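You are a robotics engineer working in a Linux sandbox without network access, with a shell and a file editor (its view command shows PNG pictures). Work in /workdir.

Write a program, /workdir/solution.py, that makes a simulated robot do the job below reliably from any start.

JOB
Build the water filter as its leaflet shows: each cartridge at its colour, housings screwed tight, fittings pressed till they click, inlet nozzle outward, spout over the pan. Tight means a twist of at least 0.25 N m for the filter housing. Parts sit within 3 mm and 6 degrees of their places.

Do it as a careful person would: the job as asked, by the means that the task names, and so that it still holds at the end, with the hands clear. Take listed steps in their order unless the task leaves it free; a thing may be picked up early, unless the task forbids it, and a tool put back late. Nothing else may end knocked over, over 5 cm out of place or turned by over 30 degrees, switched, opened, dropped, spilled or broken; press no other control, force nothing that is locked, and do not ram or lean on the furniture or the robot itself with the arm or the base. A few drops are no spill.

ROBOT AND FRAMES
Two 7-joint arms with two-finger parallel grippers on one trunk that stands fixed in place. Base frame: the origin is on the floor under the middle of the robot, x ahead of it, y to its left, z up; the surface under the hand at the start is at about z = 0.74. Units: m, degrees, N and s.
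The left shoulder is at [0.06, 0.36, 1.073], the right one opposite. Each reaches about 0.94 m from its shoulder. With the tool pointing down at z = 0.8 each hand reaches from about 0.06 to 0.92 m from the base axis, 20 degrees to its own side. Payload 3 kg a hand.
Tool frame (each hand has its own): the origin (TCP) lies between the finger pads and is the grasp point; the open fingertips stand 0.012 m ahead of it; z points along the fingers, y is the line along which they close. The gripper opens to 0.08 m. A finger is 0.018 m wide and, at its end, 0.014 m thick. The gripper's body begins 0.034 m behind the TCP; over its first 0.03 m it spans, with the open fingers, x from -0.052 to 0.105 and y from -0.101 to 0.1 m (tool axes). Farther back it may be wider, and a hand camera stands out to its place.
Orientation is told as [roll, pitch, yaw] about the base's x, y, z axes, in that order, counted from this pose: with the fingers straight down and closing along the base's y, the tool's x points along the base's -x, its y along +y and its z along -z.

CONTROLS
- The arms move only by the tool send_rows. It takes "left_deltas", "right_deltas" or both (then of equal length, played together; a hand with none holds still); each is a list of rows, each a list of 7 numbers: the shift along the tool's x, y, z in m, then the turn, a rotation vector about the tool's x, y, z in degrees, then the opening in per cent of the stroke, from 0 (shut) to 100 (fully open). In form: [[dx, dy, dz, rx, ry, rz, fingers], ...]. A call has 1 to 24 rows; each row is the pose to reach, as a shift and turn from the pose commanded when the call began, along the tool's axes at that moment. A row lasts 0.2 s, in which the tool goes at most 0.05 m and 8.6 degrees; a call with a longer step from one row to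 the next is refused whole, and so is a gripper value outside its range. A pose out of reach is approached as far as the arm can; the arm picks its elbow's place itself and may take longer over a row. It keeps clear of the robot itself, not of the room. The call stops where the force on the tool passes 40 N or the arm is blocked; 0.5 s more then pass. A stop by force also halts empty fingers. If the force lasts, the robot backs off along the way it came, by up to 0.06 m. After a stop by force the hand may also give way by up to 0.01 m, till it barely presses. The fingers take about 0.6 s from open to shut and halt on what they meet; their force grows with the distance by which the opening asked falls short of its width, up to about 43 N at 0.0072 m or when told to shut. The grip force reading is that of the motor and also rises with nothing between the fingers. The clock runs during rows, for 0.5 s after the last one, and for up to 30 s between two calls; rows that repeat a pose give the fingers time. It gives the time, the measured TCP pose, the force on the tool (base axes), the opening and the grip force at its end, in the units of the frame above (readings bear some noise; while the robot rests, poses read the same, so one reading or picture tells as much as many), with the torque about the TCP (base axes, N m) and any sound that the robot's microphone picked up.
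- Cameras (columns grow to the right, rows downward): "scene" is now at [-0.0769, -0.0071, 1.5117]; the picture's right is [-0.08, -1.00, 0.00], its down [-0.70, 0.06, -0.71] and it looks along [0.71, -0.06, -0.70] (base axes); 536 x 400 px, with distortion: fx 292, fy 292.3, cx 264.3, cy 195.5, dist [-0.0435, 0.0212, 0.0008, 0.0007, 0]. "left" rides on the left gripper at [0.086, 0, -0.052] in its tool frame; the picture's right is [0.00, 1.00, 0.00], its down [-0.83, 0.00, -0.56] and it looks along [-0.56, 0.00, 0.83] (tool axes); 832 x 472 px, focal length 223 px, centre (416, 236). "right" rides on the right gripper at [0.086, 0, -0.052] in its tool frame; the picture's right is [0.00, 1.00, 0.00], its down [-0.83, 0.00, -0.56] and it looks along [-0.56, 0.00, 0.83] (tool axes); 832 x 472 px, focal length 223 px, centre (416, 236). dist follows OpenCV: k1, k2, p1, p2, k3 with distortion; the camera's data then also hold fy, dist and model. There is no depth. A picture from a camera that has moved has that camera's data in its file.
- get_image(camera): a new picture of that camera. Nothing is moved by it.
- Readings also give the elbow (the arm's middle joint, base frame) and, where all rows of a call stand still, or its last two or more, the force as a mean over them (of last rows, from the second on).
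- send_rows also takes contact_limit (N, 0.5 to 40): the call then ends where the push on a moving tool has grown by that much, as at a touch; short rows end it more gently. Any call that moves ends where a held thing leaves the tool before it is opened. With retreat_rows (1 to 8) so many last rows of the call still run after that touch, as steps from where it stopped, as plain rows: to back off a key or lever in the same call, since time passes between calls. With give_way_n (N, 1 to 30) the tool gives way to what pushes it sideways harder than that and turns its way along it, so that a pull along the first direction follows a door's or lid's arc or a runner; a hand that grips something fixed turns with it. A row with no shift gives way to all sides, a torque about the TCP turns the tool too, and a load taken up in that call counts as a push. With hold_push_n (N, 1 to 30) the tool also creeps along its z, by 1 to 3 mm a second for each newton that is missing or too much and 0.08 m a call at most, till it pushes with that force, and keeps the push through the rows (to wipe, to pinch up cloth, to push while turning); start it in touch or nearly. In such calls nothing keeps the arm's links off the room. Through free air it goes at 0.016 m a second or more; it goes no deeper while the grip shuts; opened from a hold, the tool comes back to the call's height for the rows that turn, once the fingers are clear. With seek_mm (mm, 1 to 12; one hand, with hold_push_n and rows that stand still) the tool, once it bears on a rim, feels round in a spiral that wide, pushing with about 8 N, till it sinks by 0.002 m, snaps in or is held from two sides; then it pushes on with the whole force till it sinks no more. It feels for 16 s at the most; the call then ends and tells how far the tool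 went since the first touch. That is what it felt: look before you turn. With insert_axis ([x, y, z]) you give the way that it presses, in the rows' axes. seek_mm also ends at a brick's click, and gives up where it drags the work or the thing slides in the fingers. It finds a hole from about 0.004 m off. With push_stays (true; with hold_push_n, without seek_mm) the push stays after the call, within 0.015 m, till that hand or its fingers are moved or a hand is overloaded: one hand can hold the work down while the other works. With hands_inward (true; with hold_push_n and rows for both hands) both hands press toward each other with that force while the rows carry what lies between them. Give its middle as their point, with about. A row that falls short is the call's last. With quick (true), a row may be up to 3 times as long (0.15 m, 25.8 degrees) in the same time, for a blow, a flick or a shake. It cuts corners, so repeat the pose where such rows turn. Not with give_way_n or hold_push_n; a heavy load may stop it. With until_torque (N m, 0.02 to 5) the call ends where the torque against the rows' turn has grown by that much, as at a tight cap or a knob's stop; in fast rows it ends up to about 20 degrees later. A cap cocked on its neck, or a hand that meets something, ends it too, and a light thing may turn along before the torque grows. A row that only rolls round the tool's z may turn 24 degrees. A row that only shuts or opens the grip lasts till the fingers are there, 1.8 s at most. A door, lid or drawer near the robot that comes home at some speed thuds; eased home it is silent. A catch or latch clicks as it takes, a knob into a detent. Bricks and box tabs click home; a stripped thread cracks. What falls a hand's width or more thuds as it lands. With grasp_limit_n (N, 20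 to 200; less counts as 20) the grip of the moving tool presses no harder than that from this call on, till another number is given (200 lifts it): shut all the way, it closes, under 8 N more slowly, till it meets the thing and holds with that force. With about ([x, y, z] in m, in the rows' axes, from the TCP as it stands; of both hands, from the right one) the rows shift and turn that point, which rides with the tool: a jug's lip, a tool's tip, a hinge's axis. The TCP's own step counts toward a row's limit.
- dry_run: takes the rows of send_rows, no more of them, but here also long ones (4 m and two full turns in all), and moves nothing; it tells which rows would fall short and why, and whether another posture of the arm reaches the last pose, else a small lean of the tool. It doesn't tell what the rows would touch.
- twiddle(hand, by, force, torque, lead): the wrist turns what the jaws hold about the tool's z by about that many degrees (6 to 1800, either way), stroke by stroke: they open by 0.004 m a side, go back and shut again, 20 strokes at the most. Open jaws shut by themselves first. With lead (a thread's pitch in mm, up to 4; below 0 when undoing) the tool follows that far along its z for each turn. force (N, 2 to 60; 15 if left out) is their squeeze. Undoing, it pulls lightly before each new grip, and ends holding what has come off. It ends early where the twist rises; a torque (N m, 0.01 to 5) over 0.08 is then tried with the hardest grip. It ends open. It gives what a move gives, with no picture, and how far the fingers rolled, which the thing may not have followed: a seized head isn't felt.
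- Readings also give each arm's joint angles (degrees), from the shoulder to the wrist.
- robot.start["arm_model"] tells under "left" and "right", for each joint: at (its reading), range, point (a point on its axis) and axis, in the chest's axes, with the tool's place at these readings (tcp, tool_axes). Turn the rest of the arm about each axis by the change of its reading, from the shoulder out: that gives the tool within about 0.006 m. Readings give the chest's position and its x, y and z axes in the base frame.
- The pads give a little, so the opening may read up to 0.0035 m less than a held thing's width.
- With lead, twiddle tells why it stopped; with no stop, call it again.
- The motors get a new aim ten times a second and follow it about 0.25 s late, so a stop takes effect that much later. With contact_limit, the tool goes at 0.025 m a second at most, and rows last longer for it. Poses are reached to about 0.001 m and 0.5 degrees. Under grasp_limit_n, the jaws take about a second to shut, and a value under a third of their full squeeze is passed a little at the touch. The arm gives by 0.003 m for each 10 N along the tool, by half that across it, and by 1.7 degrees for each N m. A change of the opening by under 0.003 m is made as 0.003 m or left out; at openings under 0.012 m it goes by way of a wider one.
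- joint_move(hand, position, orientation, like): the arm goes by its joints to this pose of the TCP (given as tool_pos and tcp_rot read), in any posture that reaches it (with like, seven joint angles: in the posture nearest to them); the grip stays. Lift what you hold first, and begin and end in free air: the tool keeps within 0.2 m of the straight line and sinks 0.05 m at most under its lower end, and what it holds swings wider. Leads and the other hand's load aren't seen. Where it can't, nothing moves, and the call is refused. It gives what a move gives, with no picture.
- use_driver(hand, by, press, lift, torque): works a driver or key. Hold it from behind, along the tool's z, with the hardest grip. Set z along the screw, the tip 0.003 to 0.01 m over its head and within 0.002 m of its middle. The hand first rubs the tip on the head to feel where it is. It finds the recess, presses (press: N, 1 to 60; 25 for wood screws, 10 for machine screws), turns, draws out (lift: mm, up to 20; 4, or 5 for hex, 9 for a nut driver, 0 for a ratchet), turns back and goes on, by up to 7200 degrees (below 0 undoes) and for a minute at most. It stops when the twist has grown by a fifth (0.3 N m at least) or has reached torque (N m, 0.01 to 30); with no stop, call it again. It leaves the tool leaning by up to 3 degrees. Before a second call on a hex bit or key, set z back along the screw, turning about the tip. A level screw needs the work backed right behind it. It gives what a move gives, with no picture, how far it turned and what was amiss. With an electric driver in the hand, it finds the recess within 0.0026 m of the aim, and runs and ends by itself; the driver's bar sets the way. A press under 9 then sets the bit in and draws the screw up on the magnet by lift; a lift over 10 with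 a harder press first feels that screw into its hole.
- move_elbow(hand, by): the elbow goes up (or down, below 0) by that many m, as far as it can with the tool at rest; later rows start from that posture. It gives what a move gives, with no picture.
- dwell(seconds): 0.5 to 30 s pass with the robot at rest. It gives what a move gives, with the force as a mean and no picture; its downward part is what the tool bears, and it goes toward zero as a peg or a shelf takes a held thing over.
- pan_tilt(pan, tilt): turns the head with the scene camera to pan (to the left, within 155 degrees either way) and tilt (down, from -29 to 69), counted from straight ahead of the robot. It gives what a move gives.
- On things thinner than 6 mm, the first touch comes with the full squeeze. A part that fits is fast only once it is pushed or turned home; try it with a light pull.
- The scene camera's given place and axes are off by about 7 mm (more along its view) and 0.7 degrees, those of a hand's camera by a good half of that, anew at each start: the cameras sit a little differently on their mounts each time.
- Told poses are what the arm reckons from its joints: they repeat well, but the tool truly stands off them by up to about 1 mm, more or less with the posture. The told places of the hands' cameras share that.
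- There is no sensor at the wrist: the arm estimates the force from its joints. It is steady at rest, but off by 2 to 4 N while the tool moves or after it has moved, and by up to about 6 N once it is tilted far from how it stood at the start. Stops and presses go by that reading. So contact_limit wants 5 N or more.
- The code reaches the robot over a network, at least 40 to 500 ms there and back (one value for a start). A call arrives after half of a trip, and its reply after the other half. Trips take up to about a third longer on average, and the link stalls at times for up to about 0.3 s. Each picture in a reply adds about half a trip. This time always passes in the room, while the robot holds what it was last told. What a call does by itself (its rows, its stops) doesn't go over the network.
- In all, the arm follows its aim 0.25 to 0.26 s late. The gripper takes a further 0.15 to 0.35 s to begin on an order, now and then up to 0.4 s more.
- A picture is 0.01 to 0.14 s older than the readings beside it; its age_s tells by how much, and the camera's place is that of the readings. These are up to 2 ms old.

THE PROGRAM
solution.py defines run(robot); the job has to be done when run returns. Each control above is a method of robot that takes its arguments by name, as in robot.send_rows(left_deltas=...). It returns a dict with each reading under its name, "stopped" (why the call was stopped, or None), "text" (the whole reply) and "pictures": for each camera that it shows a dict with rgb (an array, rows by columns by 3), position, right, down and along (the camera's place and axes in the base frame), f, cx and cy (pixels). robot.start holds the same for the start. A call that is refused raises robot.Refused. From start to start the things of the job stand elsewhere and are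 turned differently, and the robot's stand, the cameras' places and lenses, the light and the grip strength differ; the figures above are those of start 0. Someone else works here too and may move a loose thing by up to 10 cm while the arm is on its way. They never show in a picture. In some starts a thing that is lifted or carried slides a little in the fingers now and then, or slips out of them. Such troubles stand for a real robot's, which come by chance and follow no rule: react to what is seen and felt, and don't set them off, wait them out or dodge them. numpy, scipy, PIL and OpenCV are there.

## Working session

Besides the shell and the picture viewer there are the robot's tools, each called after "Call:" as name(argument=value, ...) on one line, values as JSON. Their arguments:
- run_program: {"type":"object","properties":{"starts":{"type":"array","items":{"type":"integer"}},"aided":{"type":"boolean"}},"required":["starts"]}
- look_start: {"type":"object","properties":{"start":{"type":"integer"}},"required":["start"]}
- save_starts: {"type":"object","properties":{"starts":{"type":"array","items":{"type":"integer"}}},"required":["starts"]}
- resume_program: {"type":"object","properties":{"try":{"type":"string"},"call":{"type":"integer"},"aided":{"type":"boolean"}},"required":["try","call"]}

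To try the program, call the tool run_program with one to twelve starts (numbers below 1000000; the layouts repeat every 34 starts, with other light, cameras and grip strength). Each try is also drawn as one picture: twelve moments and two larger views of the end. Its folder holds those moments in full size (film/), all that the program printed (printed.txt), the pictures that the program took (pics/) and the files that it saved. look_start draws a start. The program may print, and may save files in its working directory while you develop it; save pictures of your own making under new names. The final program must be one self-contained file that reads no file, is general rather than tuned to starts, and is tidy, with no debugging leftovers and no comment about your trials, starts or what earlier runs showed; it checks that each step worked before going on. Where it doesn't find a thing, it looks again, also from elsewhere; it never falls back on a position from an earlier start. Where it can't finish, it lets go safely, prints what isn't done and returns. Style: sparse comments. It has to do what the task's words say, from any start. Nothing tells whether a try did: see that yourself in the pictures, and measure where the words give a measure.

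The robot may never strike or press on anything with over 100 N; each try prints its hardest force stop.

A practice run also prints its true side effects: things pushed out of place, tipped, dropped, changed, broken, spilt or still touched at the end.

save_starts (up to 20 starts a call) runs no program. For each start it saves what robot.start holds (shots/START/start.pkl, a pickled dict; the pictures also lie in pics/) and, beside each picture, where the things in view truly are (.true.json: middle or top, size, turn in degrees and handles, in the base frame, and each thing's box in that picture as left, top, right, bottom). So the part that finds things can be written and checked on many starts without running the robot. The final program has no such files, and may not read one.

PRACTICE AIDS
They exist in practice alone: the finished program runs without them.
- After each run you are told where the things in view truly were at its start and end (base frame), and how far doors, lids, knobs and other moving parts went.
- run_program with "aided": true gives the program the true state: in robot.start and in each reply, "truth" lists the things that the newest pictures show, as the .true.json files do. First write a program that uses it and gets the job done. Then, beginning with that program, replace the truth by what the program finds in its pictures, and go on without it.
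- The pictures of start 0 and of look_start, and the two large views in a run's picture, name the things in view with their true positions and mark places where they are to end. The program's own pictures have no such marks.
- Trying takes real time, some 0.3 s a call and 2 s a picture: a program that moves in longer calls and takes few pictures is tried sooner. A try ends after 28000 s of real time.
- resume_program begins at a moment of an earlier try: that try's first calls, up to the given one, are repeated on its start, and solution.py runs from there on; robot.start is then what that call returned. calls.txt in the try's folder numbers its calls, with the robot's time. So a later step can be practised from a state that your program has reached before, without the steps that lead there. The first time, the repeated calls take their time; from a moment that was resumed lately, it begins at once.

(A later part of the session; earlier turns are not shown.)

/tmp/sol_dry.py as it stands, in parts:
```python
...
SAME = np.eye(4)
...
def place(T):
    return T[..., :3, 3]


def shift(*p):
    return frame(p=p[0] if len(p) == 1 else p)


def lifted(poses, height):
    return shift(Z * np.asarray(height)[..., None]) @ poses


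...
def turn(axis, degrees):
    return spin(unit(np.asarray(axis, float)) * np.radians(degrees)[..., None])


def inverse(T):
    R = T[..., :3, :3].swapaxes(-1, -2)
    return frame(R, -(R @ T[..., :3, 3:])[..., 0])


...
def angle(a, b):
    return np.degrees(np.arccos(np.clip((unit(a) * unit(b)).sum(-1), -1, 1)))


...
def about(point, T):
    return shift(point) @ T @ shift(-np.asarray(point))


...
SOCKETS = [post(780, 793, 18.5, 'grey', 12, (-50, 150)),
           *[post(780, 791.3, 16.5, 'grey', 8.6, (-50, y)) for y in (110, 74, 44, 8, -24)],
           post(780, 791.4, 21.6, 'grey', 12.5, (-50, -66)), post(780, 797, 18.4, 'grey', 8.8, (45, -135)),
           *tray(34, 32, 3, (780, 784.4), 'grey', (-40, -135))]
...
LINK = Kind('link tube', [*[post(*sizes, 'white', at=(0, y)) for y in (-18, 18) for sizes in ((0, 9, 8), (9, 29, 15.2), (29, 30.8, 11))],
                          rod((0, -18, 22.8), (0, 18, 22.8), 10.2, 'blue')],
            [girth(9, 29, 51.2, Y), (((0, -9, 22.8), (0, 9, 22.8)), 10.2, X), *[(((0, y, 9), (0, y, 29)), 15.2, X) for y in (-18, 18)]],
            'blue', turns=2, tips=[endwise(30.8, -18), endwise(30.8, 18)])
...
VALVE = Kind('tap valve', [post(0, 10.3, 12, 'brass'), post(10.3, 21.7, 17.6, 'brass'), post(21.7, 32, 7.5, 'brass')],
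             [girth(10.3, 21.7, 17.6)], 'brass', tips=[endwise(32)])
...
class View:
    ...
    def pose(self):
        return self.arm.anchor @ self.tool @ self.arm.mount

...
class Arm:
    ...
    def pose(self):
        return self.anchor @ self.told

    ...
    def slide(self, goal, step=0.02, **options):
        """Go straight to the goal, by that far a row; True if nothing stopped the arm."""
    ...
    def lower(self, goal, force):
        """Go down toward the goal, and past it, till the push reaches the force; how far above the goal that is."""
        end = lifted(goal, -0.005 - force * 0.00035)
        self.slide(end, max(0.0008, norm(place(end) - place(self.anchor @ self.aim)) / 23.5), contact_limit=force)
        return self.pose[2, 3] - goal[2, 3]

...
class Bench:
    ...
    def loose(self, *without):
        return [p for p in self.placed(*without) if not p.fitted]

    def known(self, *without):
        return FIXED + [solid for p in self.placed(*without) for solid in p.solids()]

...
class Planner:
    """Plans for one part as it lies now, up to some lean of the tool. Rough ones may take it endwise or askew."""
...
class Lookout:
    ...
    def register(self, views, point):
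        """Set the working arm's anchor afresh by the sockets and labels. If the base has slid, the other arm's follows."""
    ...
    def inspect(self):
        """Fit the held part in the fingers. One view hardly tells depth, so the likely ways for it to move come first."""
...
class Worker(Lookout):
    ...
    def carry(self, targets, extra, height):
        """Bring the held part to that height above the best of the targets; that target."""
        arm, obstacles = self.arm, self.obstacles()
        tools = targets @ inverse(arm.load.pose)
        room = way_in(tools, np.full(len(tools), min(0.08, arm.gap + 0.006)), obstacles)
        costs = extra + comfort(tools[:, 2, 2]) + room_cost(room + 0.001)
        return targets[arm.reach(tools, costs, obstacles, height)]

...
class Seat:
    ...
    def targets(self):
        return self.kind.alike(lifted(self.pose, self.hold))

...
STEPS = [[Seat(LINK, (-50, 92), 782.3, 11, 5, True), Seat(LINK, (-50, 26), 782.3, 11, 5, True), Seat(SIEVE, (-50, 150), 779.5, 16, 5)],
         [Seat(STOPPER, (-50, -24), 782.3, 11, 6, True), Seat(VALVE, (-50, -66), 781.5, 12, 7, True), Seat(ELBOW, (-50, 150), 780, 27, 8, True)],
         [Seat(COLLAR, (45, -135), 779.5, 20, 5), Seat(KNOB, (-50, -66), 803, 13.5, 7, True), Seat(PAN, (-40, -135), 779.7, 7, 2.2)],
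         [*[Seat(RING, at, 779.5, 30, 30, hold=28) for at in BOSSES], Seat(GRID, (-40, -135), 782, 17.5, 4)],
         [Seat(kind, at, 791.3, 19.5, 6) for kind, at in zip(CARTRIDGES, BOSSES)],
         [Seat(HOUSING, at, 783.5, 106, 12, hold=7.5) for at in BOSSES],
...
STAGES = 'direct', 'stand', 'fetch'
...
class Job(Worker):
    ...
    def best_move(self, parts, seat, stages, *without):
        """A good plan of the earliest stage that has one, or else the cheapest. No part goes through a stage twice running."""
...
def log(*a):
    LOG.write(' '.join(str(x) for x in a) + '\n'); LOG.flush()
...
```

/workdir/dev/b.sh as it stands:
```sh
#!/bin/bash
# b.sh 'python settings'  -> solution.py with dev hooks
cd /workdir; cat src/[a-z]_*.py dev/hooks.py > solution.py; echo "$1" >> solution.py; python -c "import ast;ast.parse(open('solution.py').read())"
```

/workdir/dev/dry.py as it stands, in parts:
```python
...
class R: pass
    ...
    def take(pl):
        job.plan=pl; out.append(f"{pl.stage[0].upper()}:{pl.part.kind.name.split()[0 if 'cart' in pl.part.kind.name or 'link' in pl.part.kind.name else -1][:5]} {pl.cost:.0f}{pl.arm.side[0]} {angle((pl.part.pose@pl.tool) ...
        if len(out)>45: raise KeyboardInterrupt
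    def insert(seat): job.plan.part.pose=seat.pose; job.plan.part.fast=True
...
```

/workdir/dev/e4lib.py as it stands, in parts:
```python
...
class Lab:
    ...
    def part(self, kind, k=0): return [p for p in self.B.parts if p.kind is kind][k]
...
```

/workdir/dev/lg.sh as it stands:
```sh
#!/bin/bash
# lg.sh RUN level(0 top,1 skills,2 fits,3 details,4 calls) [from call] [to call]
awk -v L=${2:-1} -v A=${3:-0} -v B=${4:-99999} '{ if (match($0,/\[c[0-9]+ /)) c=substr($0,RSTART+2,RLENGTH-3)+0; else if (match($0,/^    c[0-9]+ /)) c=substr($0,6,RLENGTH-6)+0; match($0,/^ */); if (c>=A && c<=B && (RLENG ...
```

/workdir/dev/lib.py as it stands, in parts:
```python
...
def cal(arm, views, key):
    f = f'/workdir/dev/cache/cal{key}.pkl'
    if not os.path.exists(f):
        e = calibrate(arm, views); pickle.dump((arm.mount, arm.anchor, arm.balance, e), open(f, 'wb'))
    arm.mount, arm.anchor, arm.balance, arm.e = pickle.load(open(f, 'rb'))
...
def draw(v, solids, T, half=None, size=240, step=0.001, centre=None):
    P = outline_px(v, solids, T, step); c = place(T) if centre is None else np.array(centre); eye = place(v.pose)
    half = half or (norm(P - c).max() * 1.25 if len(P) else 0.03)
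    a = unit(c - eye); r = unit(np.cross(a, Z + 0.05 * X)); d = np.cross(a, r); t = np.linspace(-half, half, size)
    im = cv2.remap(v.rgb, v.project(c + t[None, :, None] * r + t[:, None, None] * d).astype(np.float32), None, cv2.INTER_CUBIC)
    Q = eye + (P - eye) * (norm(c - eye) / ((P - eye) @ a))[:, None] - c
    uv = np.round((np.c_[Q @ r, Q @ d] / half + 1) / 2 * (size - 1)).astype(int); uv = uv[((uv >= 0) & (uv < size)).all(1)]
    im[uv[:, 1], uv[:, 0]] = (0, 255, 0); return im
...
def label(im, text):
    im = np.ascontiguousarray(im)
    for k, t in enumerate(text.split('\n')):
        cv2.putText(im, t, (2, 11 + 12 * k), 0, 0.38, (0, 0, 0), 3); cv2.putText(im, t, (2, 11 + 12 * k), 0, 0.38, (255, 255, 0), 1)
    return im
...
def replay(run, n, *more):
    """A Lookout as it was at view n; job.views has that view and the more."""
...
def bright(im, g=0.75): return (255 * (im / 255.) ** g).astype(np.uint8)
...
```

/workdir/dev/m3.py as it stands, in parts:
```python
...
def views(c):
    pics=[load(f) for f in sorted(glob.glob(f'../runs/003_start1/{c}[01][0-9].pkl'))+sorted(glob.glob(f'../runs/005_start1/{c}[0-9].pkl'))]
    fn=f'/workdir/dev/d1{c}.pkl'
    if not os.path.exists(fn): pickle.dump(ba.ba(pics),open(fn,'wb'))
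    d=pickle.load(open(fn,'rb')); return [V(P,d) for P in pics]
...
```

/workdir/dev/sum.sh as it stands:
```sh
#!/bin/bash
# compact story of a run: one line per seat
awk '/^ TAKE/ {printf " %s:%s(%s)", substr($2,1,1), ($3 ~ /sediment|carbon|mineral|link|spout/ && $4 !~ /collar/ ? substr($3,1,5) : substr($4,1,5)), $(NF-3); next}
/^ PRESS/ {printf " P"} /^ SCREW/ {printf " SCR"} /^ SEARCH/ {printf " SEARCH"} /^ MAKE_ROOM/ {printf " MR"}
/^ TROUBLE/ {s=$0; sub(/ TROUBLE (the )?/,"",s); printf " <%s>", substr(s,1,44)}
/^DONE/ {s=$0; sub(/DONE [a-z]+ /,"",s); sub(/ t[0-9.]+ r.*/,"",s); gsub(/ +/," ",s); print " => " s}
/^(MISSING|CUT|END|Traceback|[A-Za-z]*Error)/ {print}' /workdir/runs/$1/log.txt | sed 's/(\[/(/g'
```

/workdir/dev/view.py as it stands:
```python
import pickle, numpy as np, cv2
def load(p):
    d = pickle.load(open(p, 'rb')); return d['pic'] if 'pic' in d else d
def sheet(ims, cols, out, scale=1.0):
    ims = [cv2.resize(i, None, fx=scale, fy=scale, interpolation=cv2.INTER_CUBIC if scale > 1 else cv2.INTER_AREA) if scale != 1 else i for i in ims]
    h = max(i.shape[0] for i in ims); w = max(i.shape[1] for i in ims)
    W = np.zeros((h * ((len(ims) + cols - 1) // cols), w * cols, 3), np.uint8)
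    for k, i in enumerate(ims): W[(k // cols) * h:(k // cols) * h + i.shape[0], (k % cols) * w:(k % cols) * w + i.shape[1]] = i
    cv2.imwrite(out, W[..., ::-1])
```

View /tmp/a.png

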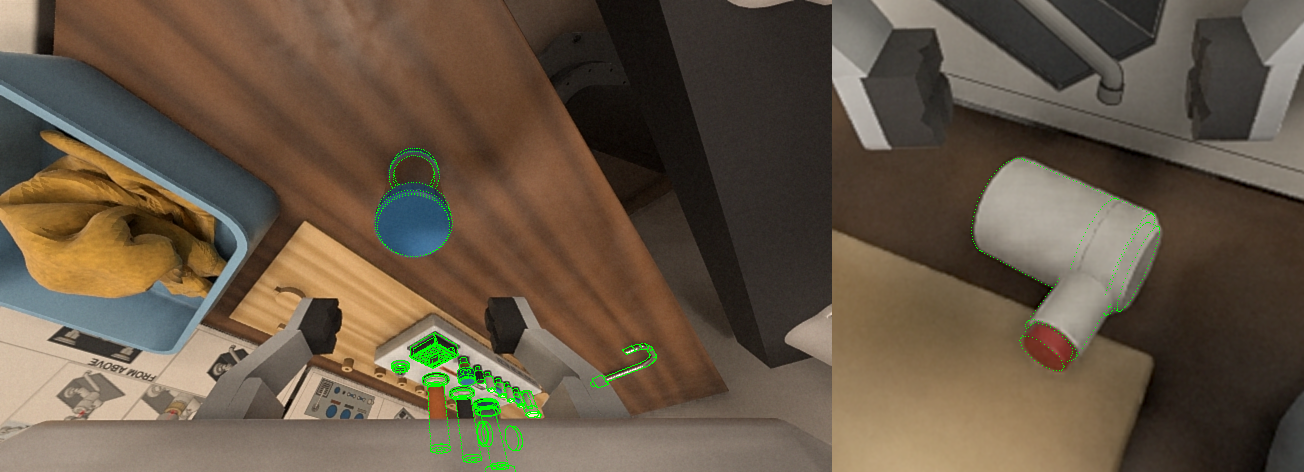

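```bash
cd /workdir; sed -n '1,3p;577,580p' runs/020_start14/calls.txt | cut -c1-150; grep -E '^    c57[789] ' runs/020_start14/log.txt | cut -c1-100; ls runs/020_start14 | grep ck | tr '\n' ' ' | cut -c1-400
cat > dev/x1.py <<'E'
def _build(job):
    seat = STEPS[1][1]; part = [p for p in job.bench.loose() if p.kind is VALVE][0]
    job.take(job.best_move([part], seat, STAGES)); arm = job.arm
    target = job.carry(seat.targets(), 0, 0.02); job.register([job.inspect()], place(target))
    tool = target @ inverse(part.pose); end = place(target) - Z * VALVE.middle
    def probe(T, f=6):
        arm.slide(lifted(T, 0.0125), 0.004); h = arm.lower(T, f); d = (place(arm.pose) - place(T))[:2] * 1e3
        arm.slide(lifted(arm.pose, 0.012 - h), 0.004); return h * 1e3
    for y in (-1.5, -0.75, 0, 0.75, 1.5):
        log('MAP', y, [round(probe(shift(x / 1e3, y / 1e3, 0) @ tool), 1) for x in (-1.5, -0.75, 0, 0.75, 1.5)])
    for ax, n in ((X, 'x'), (Y, 'y')):
        log('MAP tilt', n, [round(probe(about(end, turn(ax, t)) @ tool), 1) for t in (-6, -4, -2, 0, 2, 4, 6)])
    log('MAP yaw', [round(probe(about(end, turn(Z, t)) @ tool), 1) for t in (-40, -20, 20, 40)])
    arm.slide(lifted(tool, 0.0125), 0.004)
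    for f in (6, 10, 15, 20, 27, 34, 39):
        log('MAP force', f, round(arm.lower(tool, f) * 1e3, 1), arm.clicks); job.inspect()
        if arm.clicks > 2: break
    raise KeyboardInterrupt
Job.build = _build
E
dev/b.sh "RESUME='/workdir/runs/020_start14/ck0578.pkl'
$(cat dev/x1.py)"
```

```text
1 2.8 s joint_move
2 3.6 s send_rows
3 5.0 s joint_move
577 904.9 s dwell
578 905.1 s get_image
579 912.0 s send_rows
580 914.6 s joint_move
    c577 904.9 l dwell  p=(-44.1 -150.7 870.4) F=[0.0, 0.0, -0.0] gap=9.2 
    c579 912.0 l send_  p=(-44.3 -150.6 929.6) F=[-0.0, -0.0, 0.0] gap=9.2 
ck0040.pkl ck0072.pkl ck0117.pkl ck0132.pkl ck0150.pkl ck0173.pkl ck0202.pkl ck0236.pkl ck0268.pkl ck0284.pkl ck0316.pkl ck0349.pkl ck0372.pkl ck0407.pkl ck0446.pkl ck0461.pkl ck0494.pkl ck0547.pkl ck0563.pkl ck0578.pkl ck0631.pkl ck0645.pkl ck0678.pkl ck0712.pkl ck0749.pkl ck0779.pkl ck0815.pkl ck0850.pkl ck0863.pkl ck0877.pkl ck0912.pkl ck0925.pkl ck0938.pkl ck0971.pkl ck1002.pkl ck1039.pkl ck10
```

Call:
resume_program(try="runs/020_start14", call=578)

```text
start 14: the program ran to its end; ended at 1194 s after 173 calls; force stops 1, the hardest at 43 N; side effects: pf base is still touched; pf valve is still touched; picture: runs/021_start14/film.png
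truly, at the start (base frame, m): sealing ring middle [0.583, 0.285, 0.76], turned -90.0 degrees; sediment cartridge middle [0.701, 0.242, 0.796], turned -62.0 degrees; sealing ring middle [0.583, 0.195, 0.76], turned -90.0 degrees; carbon cartridge middle [0.681, 0.17, 0.796], turned 163.0 degrees; sealing ring middle [0.678, -0.42, 0.76], turned -90.0 degrees; mineral cartridge middle [0.717, 0.306, 0.796], turned -113.0 degrees; inlet sieve middle [0.819, -0.322, 0.753], turned 7.0 degrees; drip pan middle [0.512, -0.331, 0.754], turned 134.0 degrees; drip grid middle [0.477, -0.176, 0.752], turned -73.0 degrees; spout collar middle [0.763, -0.385, 0.762], turned -90.0 degrees; filter housing middle [0.788, 0.308, 0.776], turned 0.0 degrees; filter housing middle [0.79, 0.21, 0.775], turned 0.0 degrees; filter housing middle [0.765, 0.134, 0.809], turned -90.0 degrees; link tube middle [0.804, -0.066, 0.754], turned -155.0 degrees; link tube middle [0.822, -0.002, 0.752], turned -162.0 degrees; inlet elbow middle [0.623, -0.272, 0.76], turned 13.0 degrees
truly, at the end (base frame, m): sealing ring middle [0.583, 0.285, 0.76], turned -90.0 degrees; sediment cartridge middle [0.701, 0.242, 0.796], turned -62.0 degrees; sealing ring middle [0.583, 0.195, 0.76], turned -90.0 degrees; carbon cartridge middle [0.681, 0.17, 0.796], turned 163.0 degrees; sealing ring middle [0.678, -0.42, 0.76], turned -90.0 degrees; mineral cartridge middle [0.717, 0.306, 0.796], turned -113.0 degrees; drip pan middle [0.512, -0.331, 0.754], turned 134.0 degrees; drip grid middle [0.477, -0.176, 0.752], turned -73.0 degrees; spout collar middle [0.763, -0.385, 0.762], turned -90.0 degrees; filter housing middle [0.788, 0.309, 0.777], turned 28.0 degrees; filter housing middle [0.79,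 0.21, 0.775], turned 0.0 degrees; filter housing middle [0.765, 0.134, 0.809], turned -90.0 degrees; link tube middle [0.579, -0.029, 0.798], turned 90.0 degrees; link tube middle [0.579, 0.037, 0.798], turned 90.0 degrees; inlet elbow middle [0.623, -0.272, 0.76], turned 13.0 degrees; flush stopper middle [0.579, -0.079, 0.795], turned -107.0 degrees
cut short
```

```bash
cd /workdir; grep -E 'MAP|INHAND|LOCATE' runs/021_start14/log.txt | sed 's/np.float64//g' | cut -c1-150; ls runs/021_start14/*.pkl | tr '\n' ' '; cat > /tmp/t.py <<'E'
import sys; sys.path.insert(0,'/workdir/dev')
from lib import *
ims=[]
for f in sorted(glob.glob('/workdir/runs/021_start14/v*.pkl'))[:6]:
    n=int(f[-7:-4]); j=replay('021_start14',n); v=j.views[0]
    ims.append(label(bright(draw(v,SOCKETS[6:7],SAME,size=330,half=0.025,centre=(-0.05,-0.066,0.8))),f'v{n}'))
sheet(ims,3,'/tmp/a.png')
E
python /tmp/t.py
```

```text
  LOCATE v[96, 97] tap valve (-49.4 -69.1 802.8) -> (-49.2 -69.4 803.1) tilt 11 turn 2.1 q 0.79 e 0.69 f 0.85 s 1.6 lead 0.30
  INHAND v98 (0.1 -0.0 3.2) d [-0.1 -0.   0.1] r [-0. -0.  0.] #0 q 0.60 e 0.50 f 0.85 s 1.0 lead 1.00
  INHAND v99 (0.1 -0.0 3.4) d [-0.1  0.1  0.1] r [-0.  0.  0.] #0 q 0.63 e 0.53 f 0.90 s 1.0 lead 1.00
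MAP -1.5 [(7.0), (8.4), (5.9), (7.9), (7.5)]
MAP -0.75 [(6.9), (7.4), (5.3), (5.3), (6.7)]
MAP 0 [(5.4), (5.4), (5.4), (6.6), (6.4)]
MAP 0.75 [(4.9), (4.7), (4.8), (6.6), (6.2)]
MAP 1.5 [(4.3), (5.0), (5.5), (6.3), (5.7)]
MAP tilt x [(4.7), (4.8), (5.2), (5.3), (5.9), (5.9), (4.1)]
MAP tilt y [(5.9), (4.3), (4.1), (4.3), (5.9), (5.7), (5.8)]
MAP yaw [(5.8), (5.9), (3.9), (4.0)]
MAP force 6 5.6 2
  INHAND v100 (-0.1 0.0 3.5) d [-1.5  0.  -2.2] r [-0.  -0.1  0. ] #1 q 0.65 e 0.55 f 0.94 s 1.0 lead 1.00
MAP force 10 3.5 2
  INHAND v101 (-1.6 0.1 1.4) d [-0.1 -0.1 -0.2] r [-0.  -0.2  0. ] #0 q 0.70 e 0.60 f 0.94 s 1.0 lead 1.00
MAP force 15 3.8 2
  INHAND v102 (-1.7 0.0 1.2) d [ 0. -0. -0.] r [-0.  -0.2  0. ] #0 q 0.70 e 0.60 f 0.94 s 1.0 lead 1.00
MAP force 20 3.8 2
  INHAND v103 (-1.7 0.0 1.2) d [ 0.  0. -0.] r [-0.  -0.1  0. ] #0 q 0.69 e 0.59 f 0.94 s 1.0 lead 1.00
MAP force 27 3.5 2
  INHAND v104 (-1.7 0.0 1.1) d [ 0. -0. -0.] r [ 0.  -0.1  0. ] #0 q 0.69 e 0.59 f 0.93 s 1.0 lead 1.00
MAP force 34 3.6 2
  INHAND v105 (-1.7 0.0 1.1) d [ 0.  0. -0.] r [-0.  -0.1  0. ] #0 q 0.72 e 0.62 f 0.95 s 1.0 lead 1.00
MAP force 39 3.0 2
  INHAND v106 (-1.6 0.0 1.1) d [-0.  0. -0.] r [-0.  -0.1  0. ] #0 q 0.71 e 0.61 f 0.95 s 1.0 lead 1.00
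runs/021_start14/v096.pkl runs/021_start14/v097.pkl runs/021_start14/v098.pkl runs/021_start14/v099.pkl runs/021_start14/v100.pkl runs/021_start14/v101.pkl runs/021_start14/v102.pkl runs/021_start14/v103.pkl runs/021_start14/v104.pkl runs/021_start14/v105.pkl runs/021_start14/v106.pkl 
```

View /tmp/a.png

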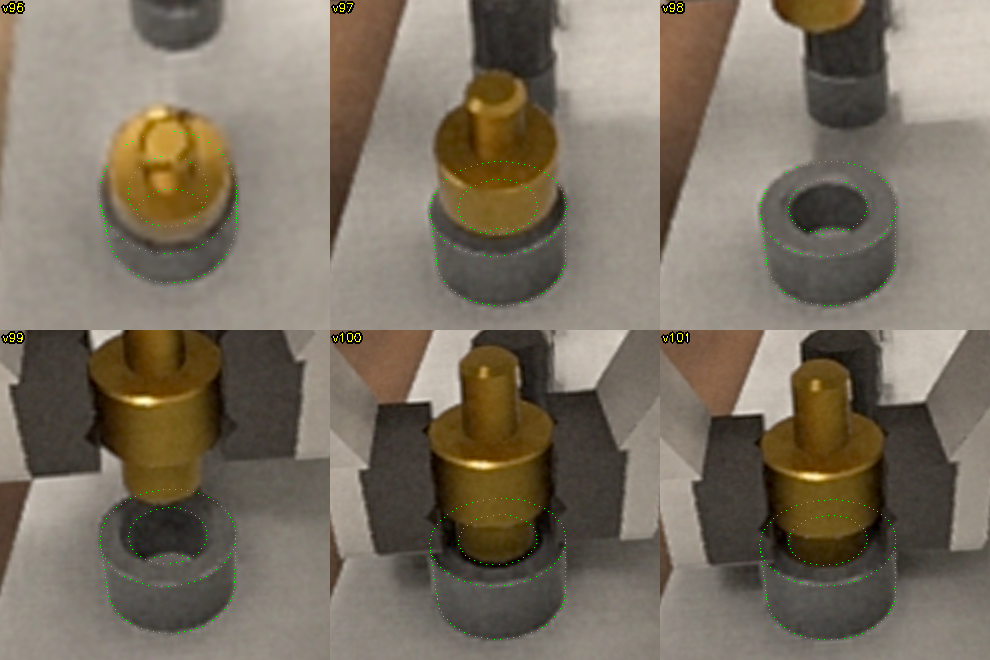

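```bash
cd /workdir; tail -22 /tmp/dry/log3.txt | cut -c1-110 | head -12; cat >> dev/lib.py <<'E'
def checkpoint(run, call):
    """The Job as it was at a checkpoint (no robot)."""
    d = pickle.load(open(f'/workdir/runs/{run}/ck{call:04d}.pkl', 'rb'))
    class R: start = d['start']
    job = Job(R); parts = job.bench.parts; seats = [s for step in STEPS for s in step]
    for a, s in zip(job.arms, d['arms']): vars(a).update(s)
    for p, s in zip(parts, d['parts']): vars(p).update(s)
    job.arm = job.arms[d['arm']]; job.done.update({seats[k]: parts[v] for k, v in d['done'].items()})
    return job
def mm(T): return (place(T) * 1e3).round(1)
def showplan(pl): return f'{pl.cost:.1f} {pl.arm.side[0]} w{pl.width * 1e3:.0f}+{(pl.gap - pl.width) * 1e3:.0f} lean {angle((pl.part.pose @ pl.tool)[:3, 2], -Z):.0f} tcp {mm(pl.tool)}' if pl else 'none'
E
cat > /tmp/t.py <<'E'
import sys; sys.path.insert(0,'/workdir/dev')
from lib import *
ck=sorted(glob.glob('/workdir/runs/020_start5/ck*.pkl'))[-2]; j=checkpoint('020_start5',int(ck[-8:-4]))
p=[p for p in j.bench.loose() if p.kind is LINK][0]; print(mm(p.pose),p.pose[:3,:3].round(2),p.stage,len(p.failed))
P=Planner(p,j.bench.known(p),j.arms); print(len(P.costs),np.isfinite(P.costs+P.strains).sum())
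for st in STAGES: print(st,showplan(getattr(j,st)(p,STEPS[0][1],j.bench.known(p))))
E
python /tmp/t.py;  W=150 dev/lg.sh 020_start5 2 222 262 | grep -E 'plan|MAKE' | cut -c1-90 | head -8; W=150 dev/lg.sh 020_start3 3 190 215 | grep -E 'lower|LOCATE|INHAND'
```

```text
== mineral cartridge (40.0 -45.0 838.8) [c0 t0 r235 u179]
DONE mineral cartridge off [0. 0. 0.] turn 0.0 [c0 t0 r235 u179]
== filter housing (40.0 125.0 844.0) [c0 t0 r235 u179]
  plan direct filter housing (136.9 189.0 810.5) tilt 0  0.7 l w51+16 lean 0 6.4s
  plan direct filter housing (130.9 259.9 777.2) tilt 90  2.7 l w55+16 lean 30 4.5s
  plan direct filter housing (105.9 384.2 776.5) tilt 89  2.8 l w55+16 lean 21 5.8s
== filter housing (40.0 125.0 844.0) [c0 t0 r252 u196]
DONE filter housing off [0. 0. 0.] turn 0.0 [c0 t0 r252 u196]
== filter housing (40.0 40.0 844.0) [c0 t0 r252 u196]
  plan direct filter housing (130.9 259.9 777.2) tilt 90  2.8 l w55+16 lean 30 6.3s
  plan direct filter housing (105.9 384.2 776.5) tilt 89  3.0 l w55+16 lean 21 6.1s
== filter housing (40.0 40.0 844.0) [c0 t0 r264 u207]
  plan direct link tube (169.9 170.1 764.4) tilt 180  none 3.2s
  plan stand link tube (169.9 170.1 764.4) tilt 180  none 2.1s
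  plan fetch link tube (169.9 170.1 764.4) tilt 180  none 2.4s
 MAKE_ROOM  [c226 t399.4 r343 u96]
  plan direct link tube (169.9 170.1 764.4) tilt 180 w/o none 2.3s
  plan stand link tube (169.9 170.1 764.4) tilt 180 w/o none 2.7s
  plan fetch link tube (169.9 170.1 764.4) tilt 180 w/o none 2.9s
  plan direct link tube (169.9 170.1 764.4) tilt 180 w/o none 3.3s
  INHAND v36 (3.5 0.0 13.5) d [-0.8  0.1 -1.1] r [-0.  -0.1  0. ] #1 q 0.75 e 0.65 f 0.84 s 1.1 lead 1.00
  INHAND v37 (2.7 0.1 12.4) d [ 0.3 -0.   0.4] r [-0.   0.1  0. ] #0 q 0.63 e 0.53 f 0.88 s 1.1 lead 1.00
   lower 5 N -> 13.2 clicks 1 xy [-0.4  0.8]
   lower 5 N -> 2.5 clicks 1 xy [ 0.2 -0.5]
  LOCATE v[38, 39] inlet sieve (-50.4 150.6 795.0) -> (-51.2 151.5 792.9) tilt 169 turn 10.7 q 0.64 e 0.54 f 0.67 s 1.6 lead 1.00Traceback (most recent call last):
  File "/tmp/t.py", line 4, in <module>
    p=[p for p in j.bench.loose() if p.kind is LINK][0]; print(mm(p.pose),p.pose[:3,:3].round(2),p.stage,len(p.failed))
      ~~~~~~~~~~~~~~~~~~~~~~~~~~~~~~~~~~~~~~~~~~~~~~^^^
IndexError: list index out of range
```

```bash
cd /workdir && ls && wc src/*.py
```

```text
dev
pics
runs
shots
solution.py
src
start0
  235  1189  9474 src/a_geom.py
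  157  1472  9957 src/b_models.py
  393  2799 22341 src/c_vision.py
  258  1827 15309 src/d_arm.py
   80   471  3806 src/e_bench.py
  152  1302  9803 src/f_plan.py
  167  1121  9296 src/g_eyes.py
  170  1007  9123 src/h_hands.py
  198  1203 10119 src/i_job.py
 1810 12391 99228 total
```

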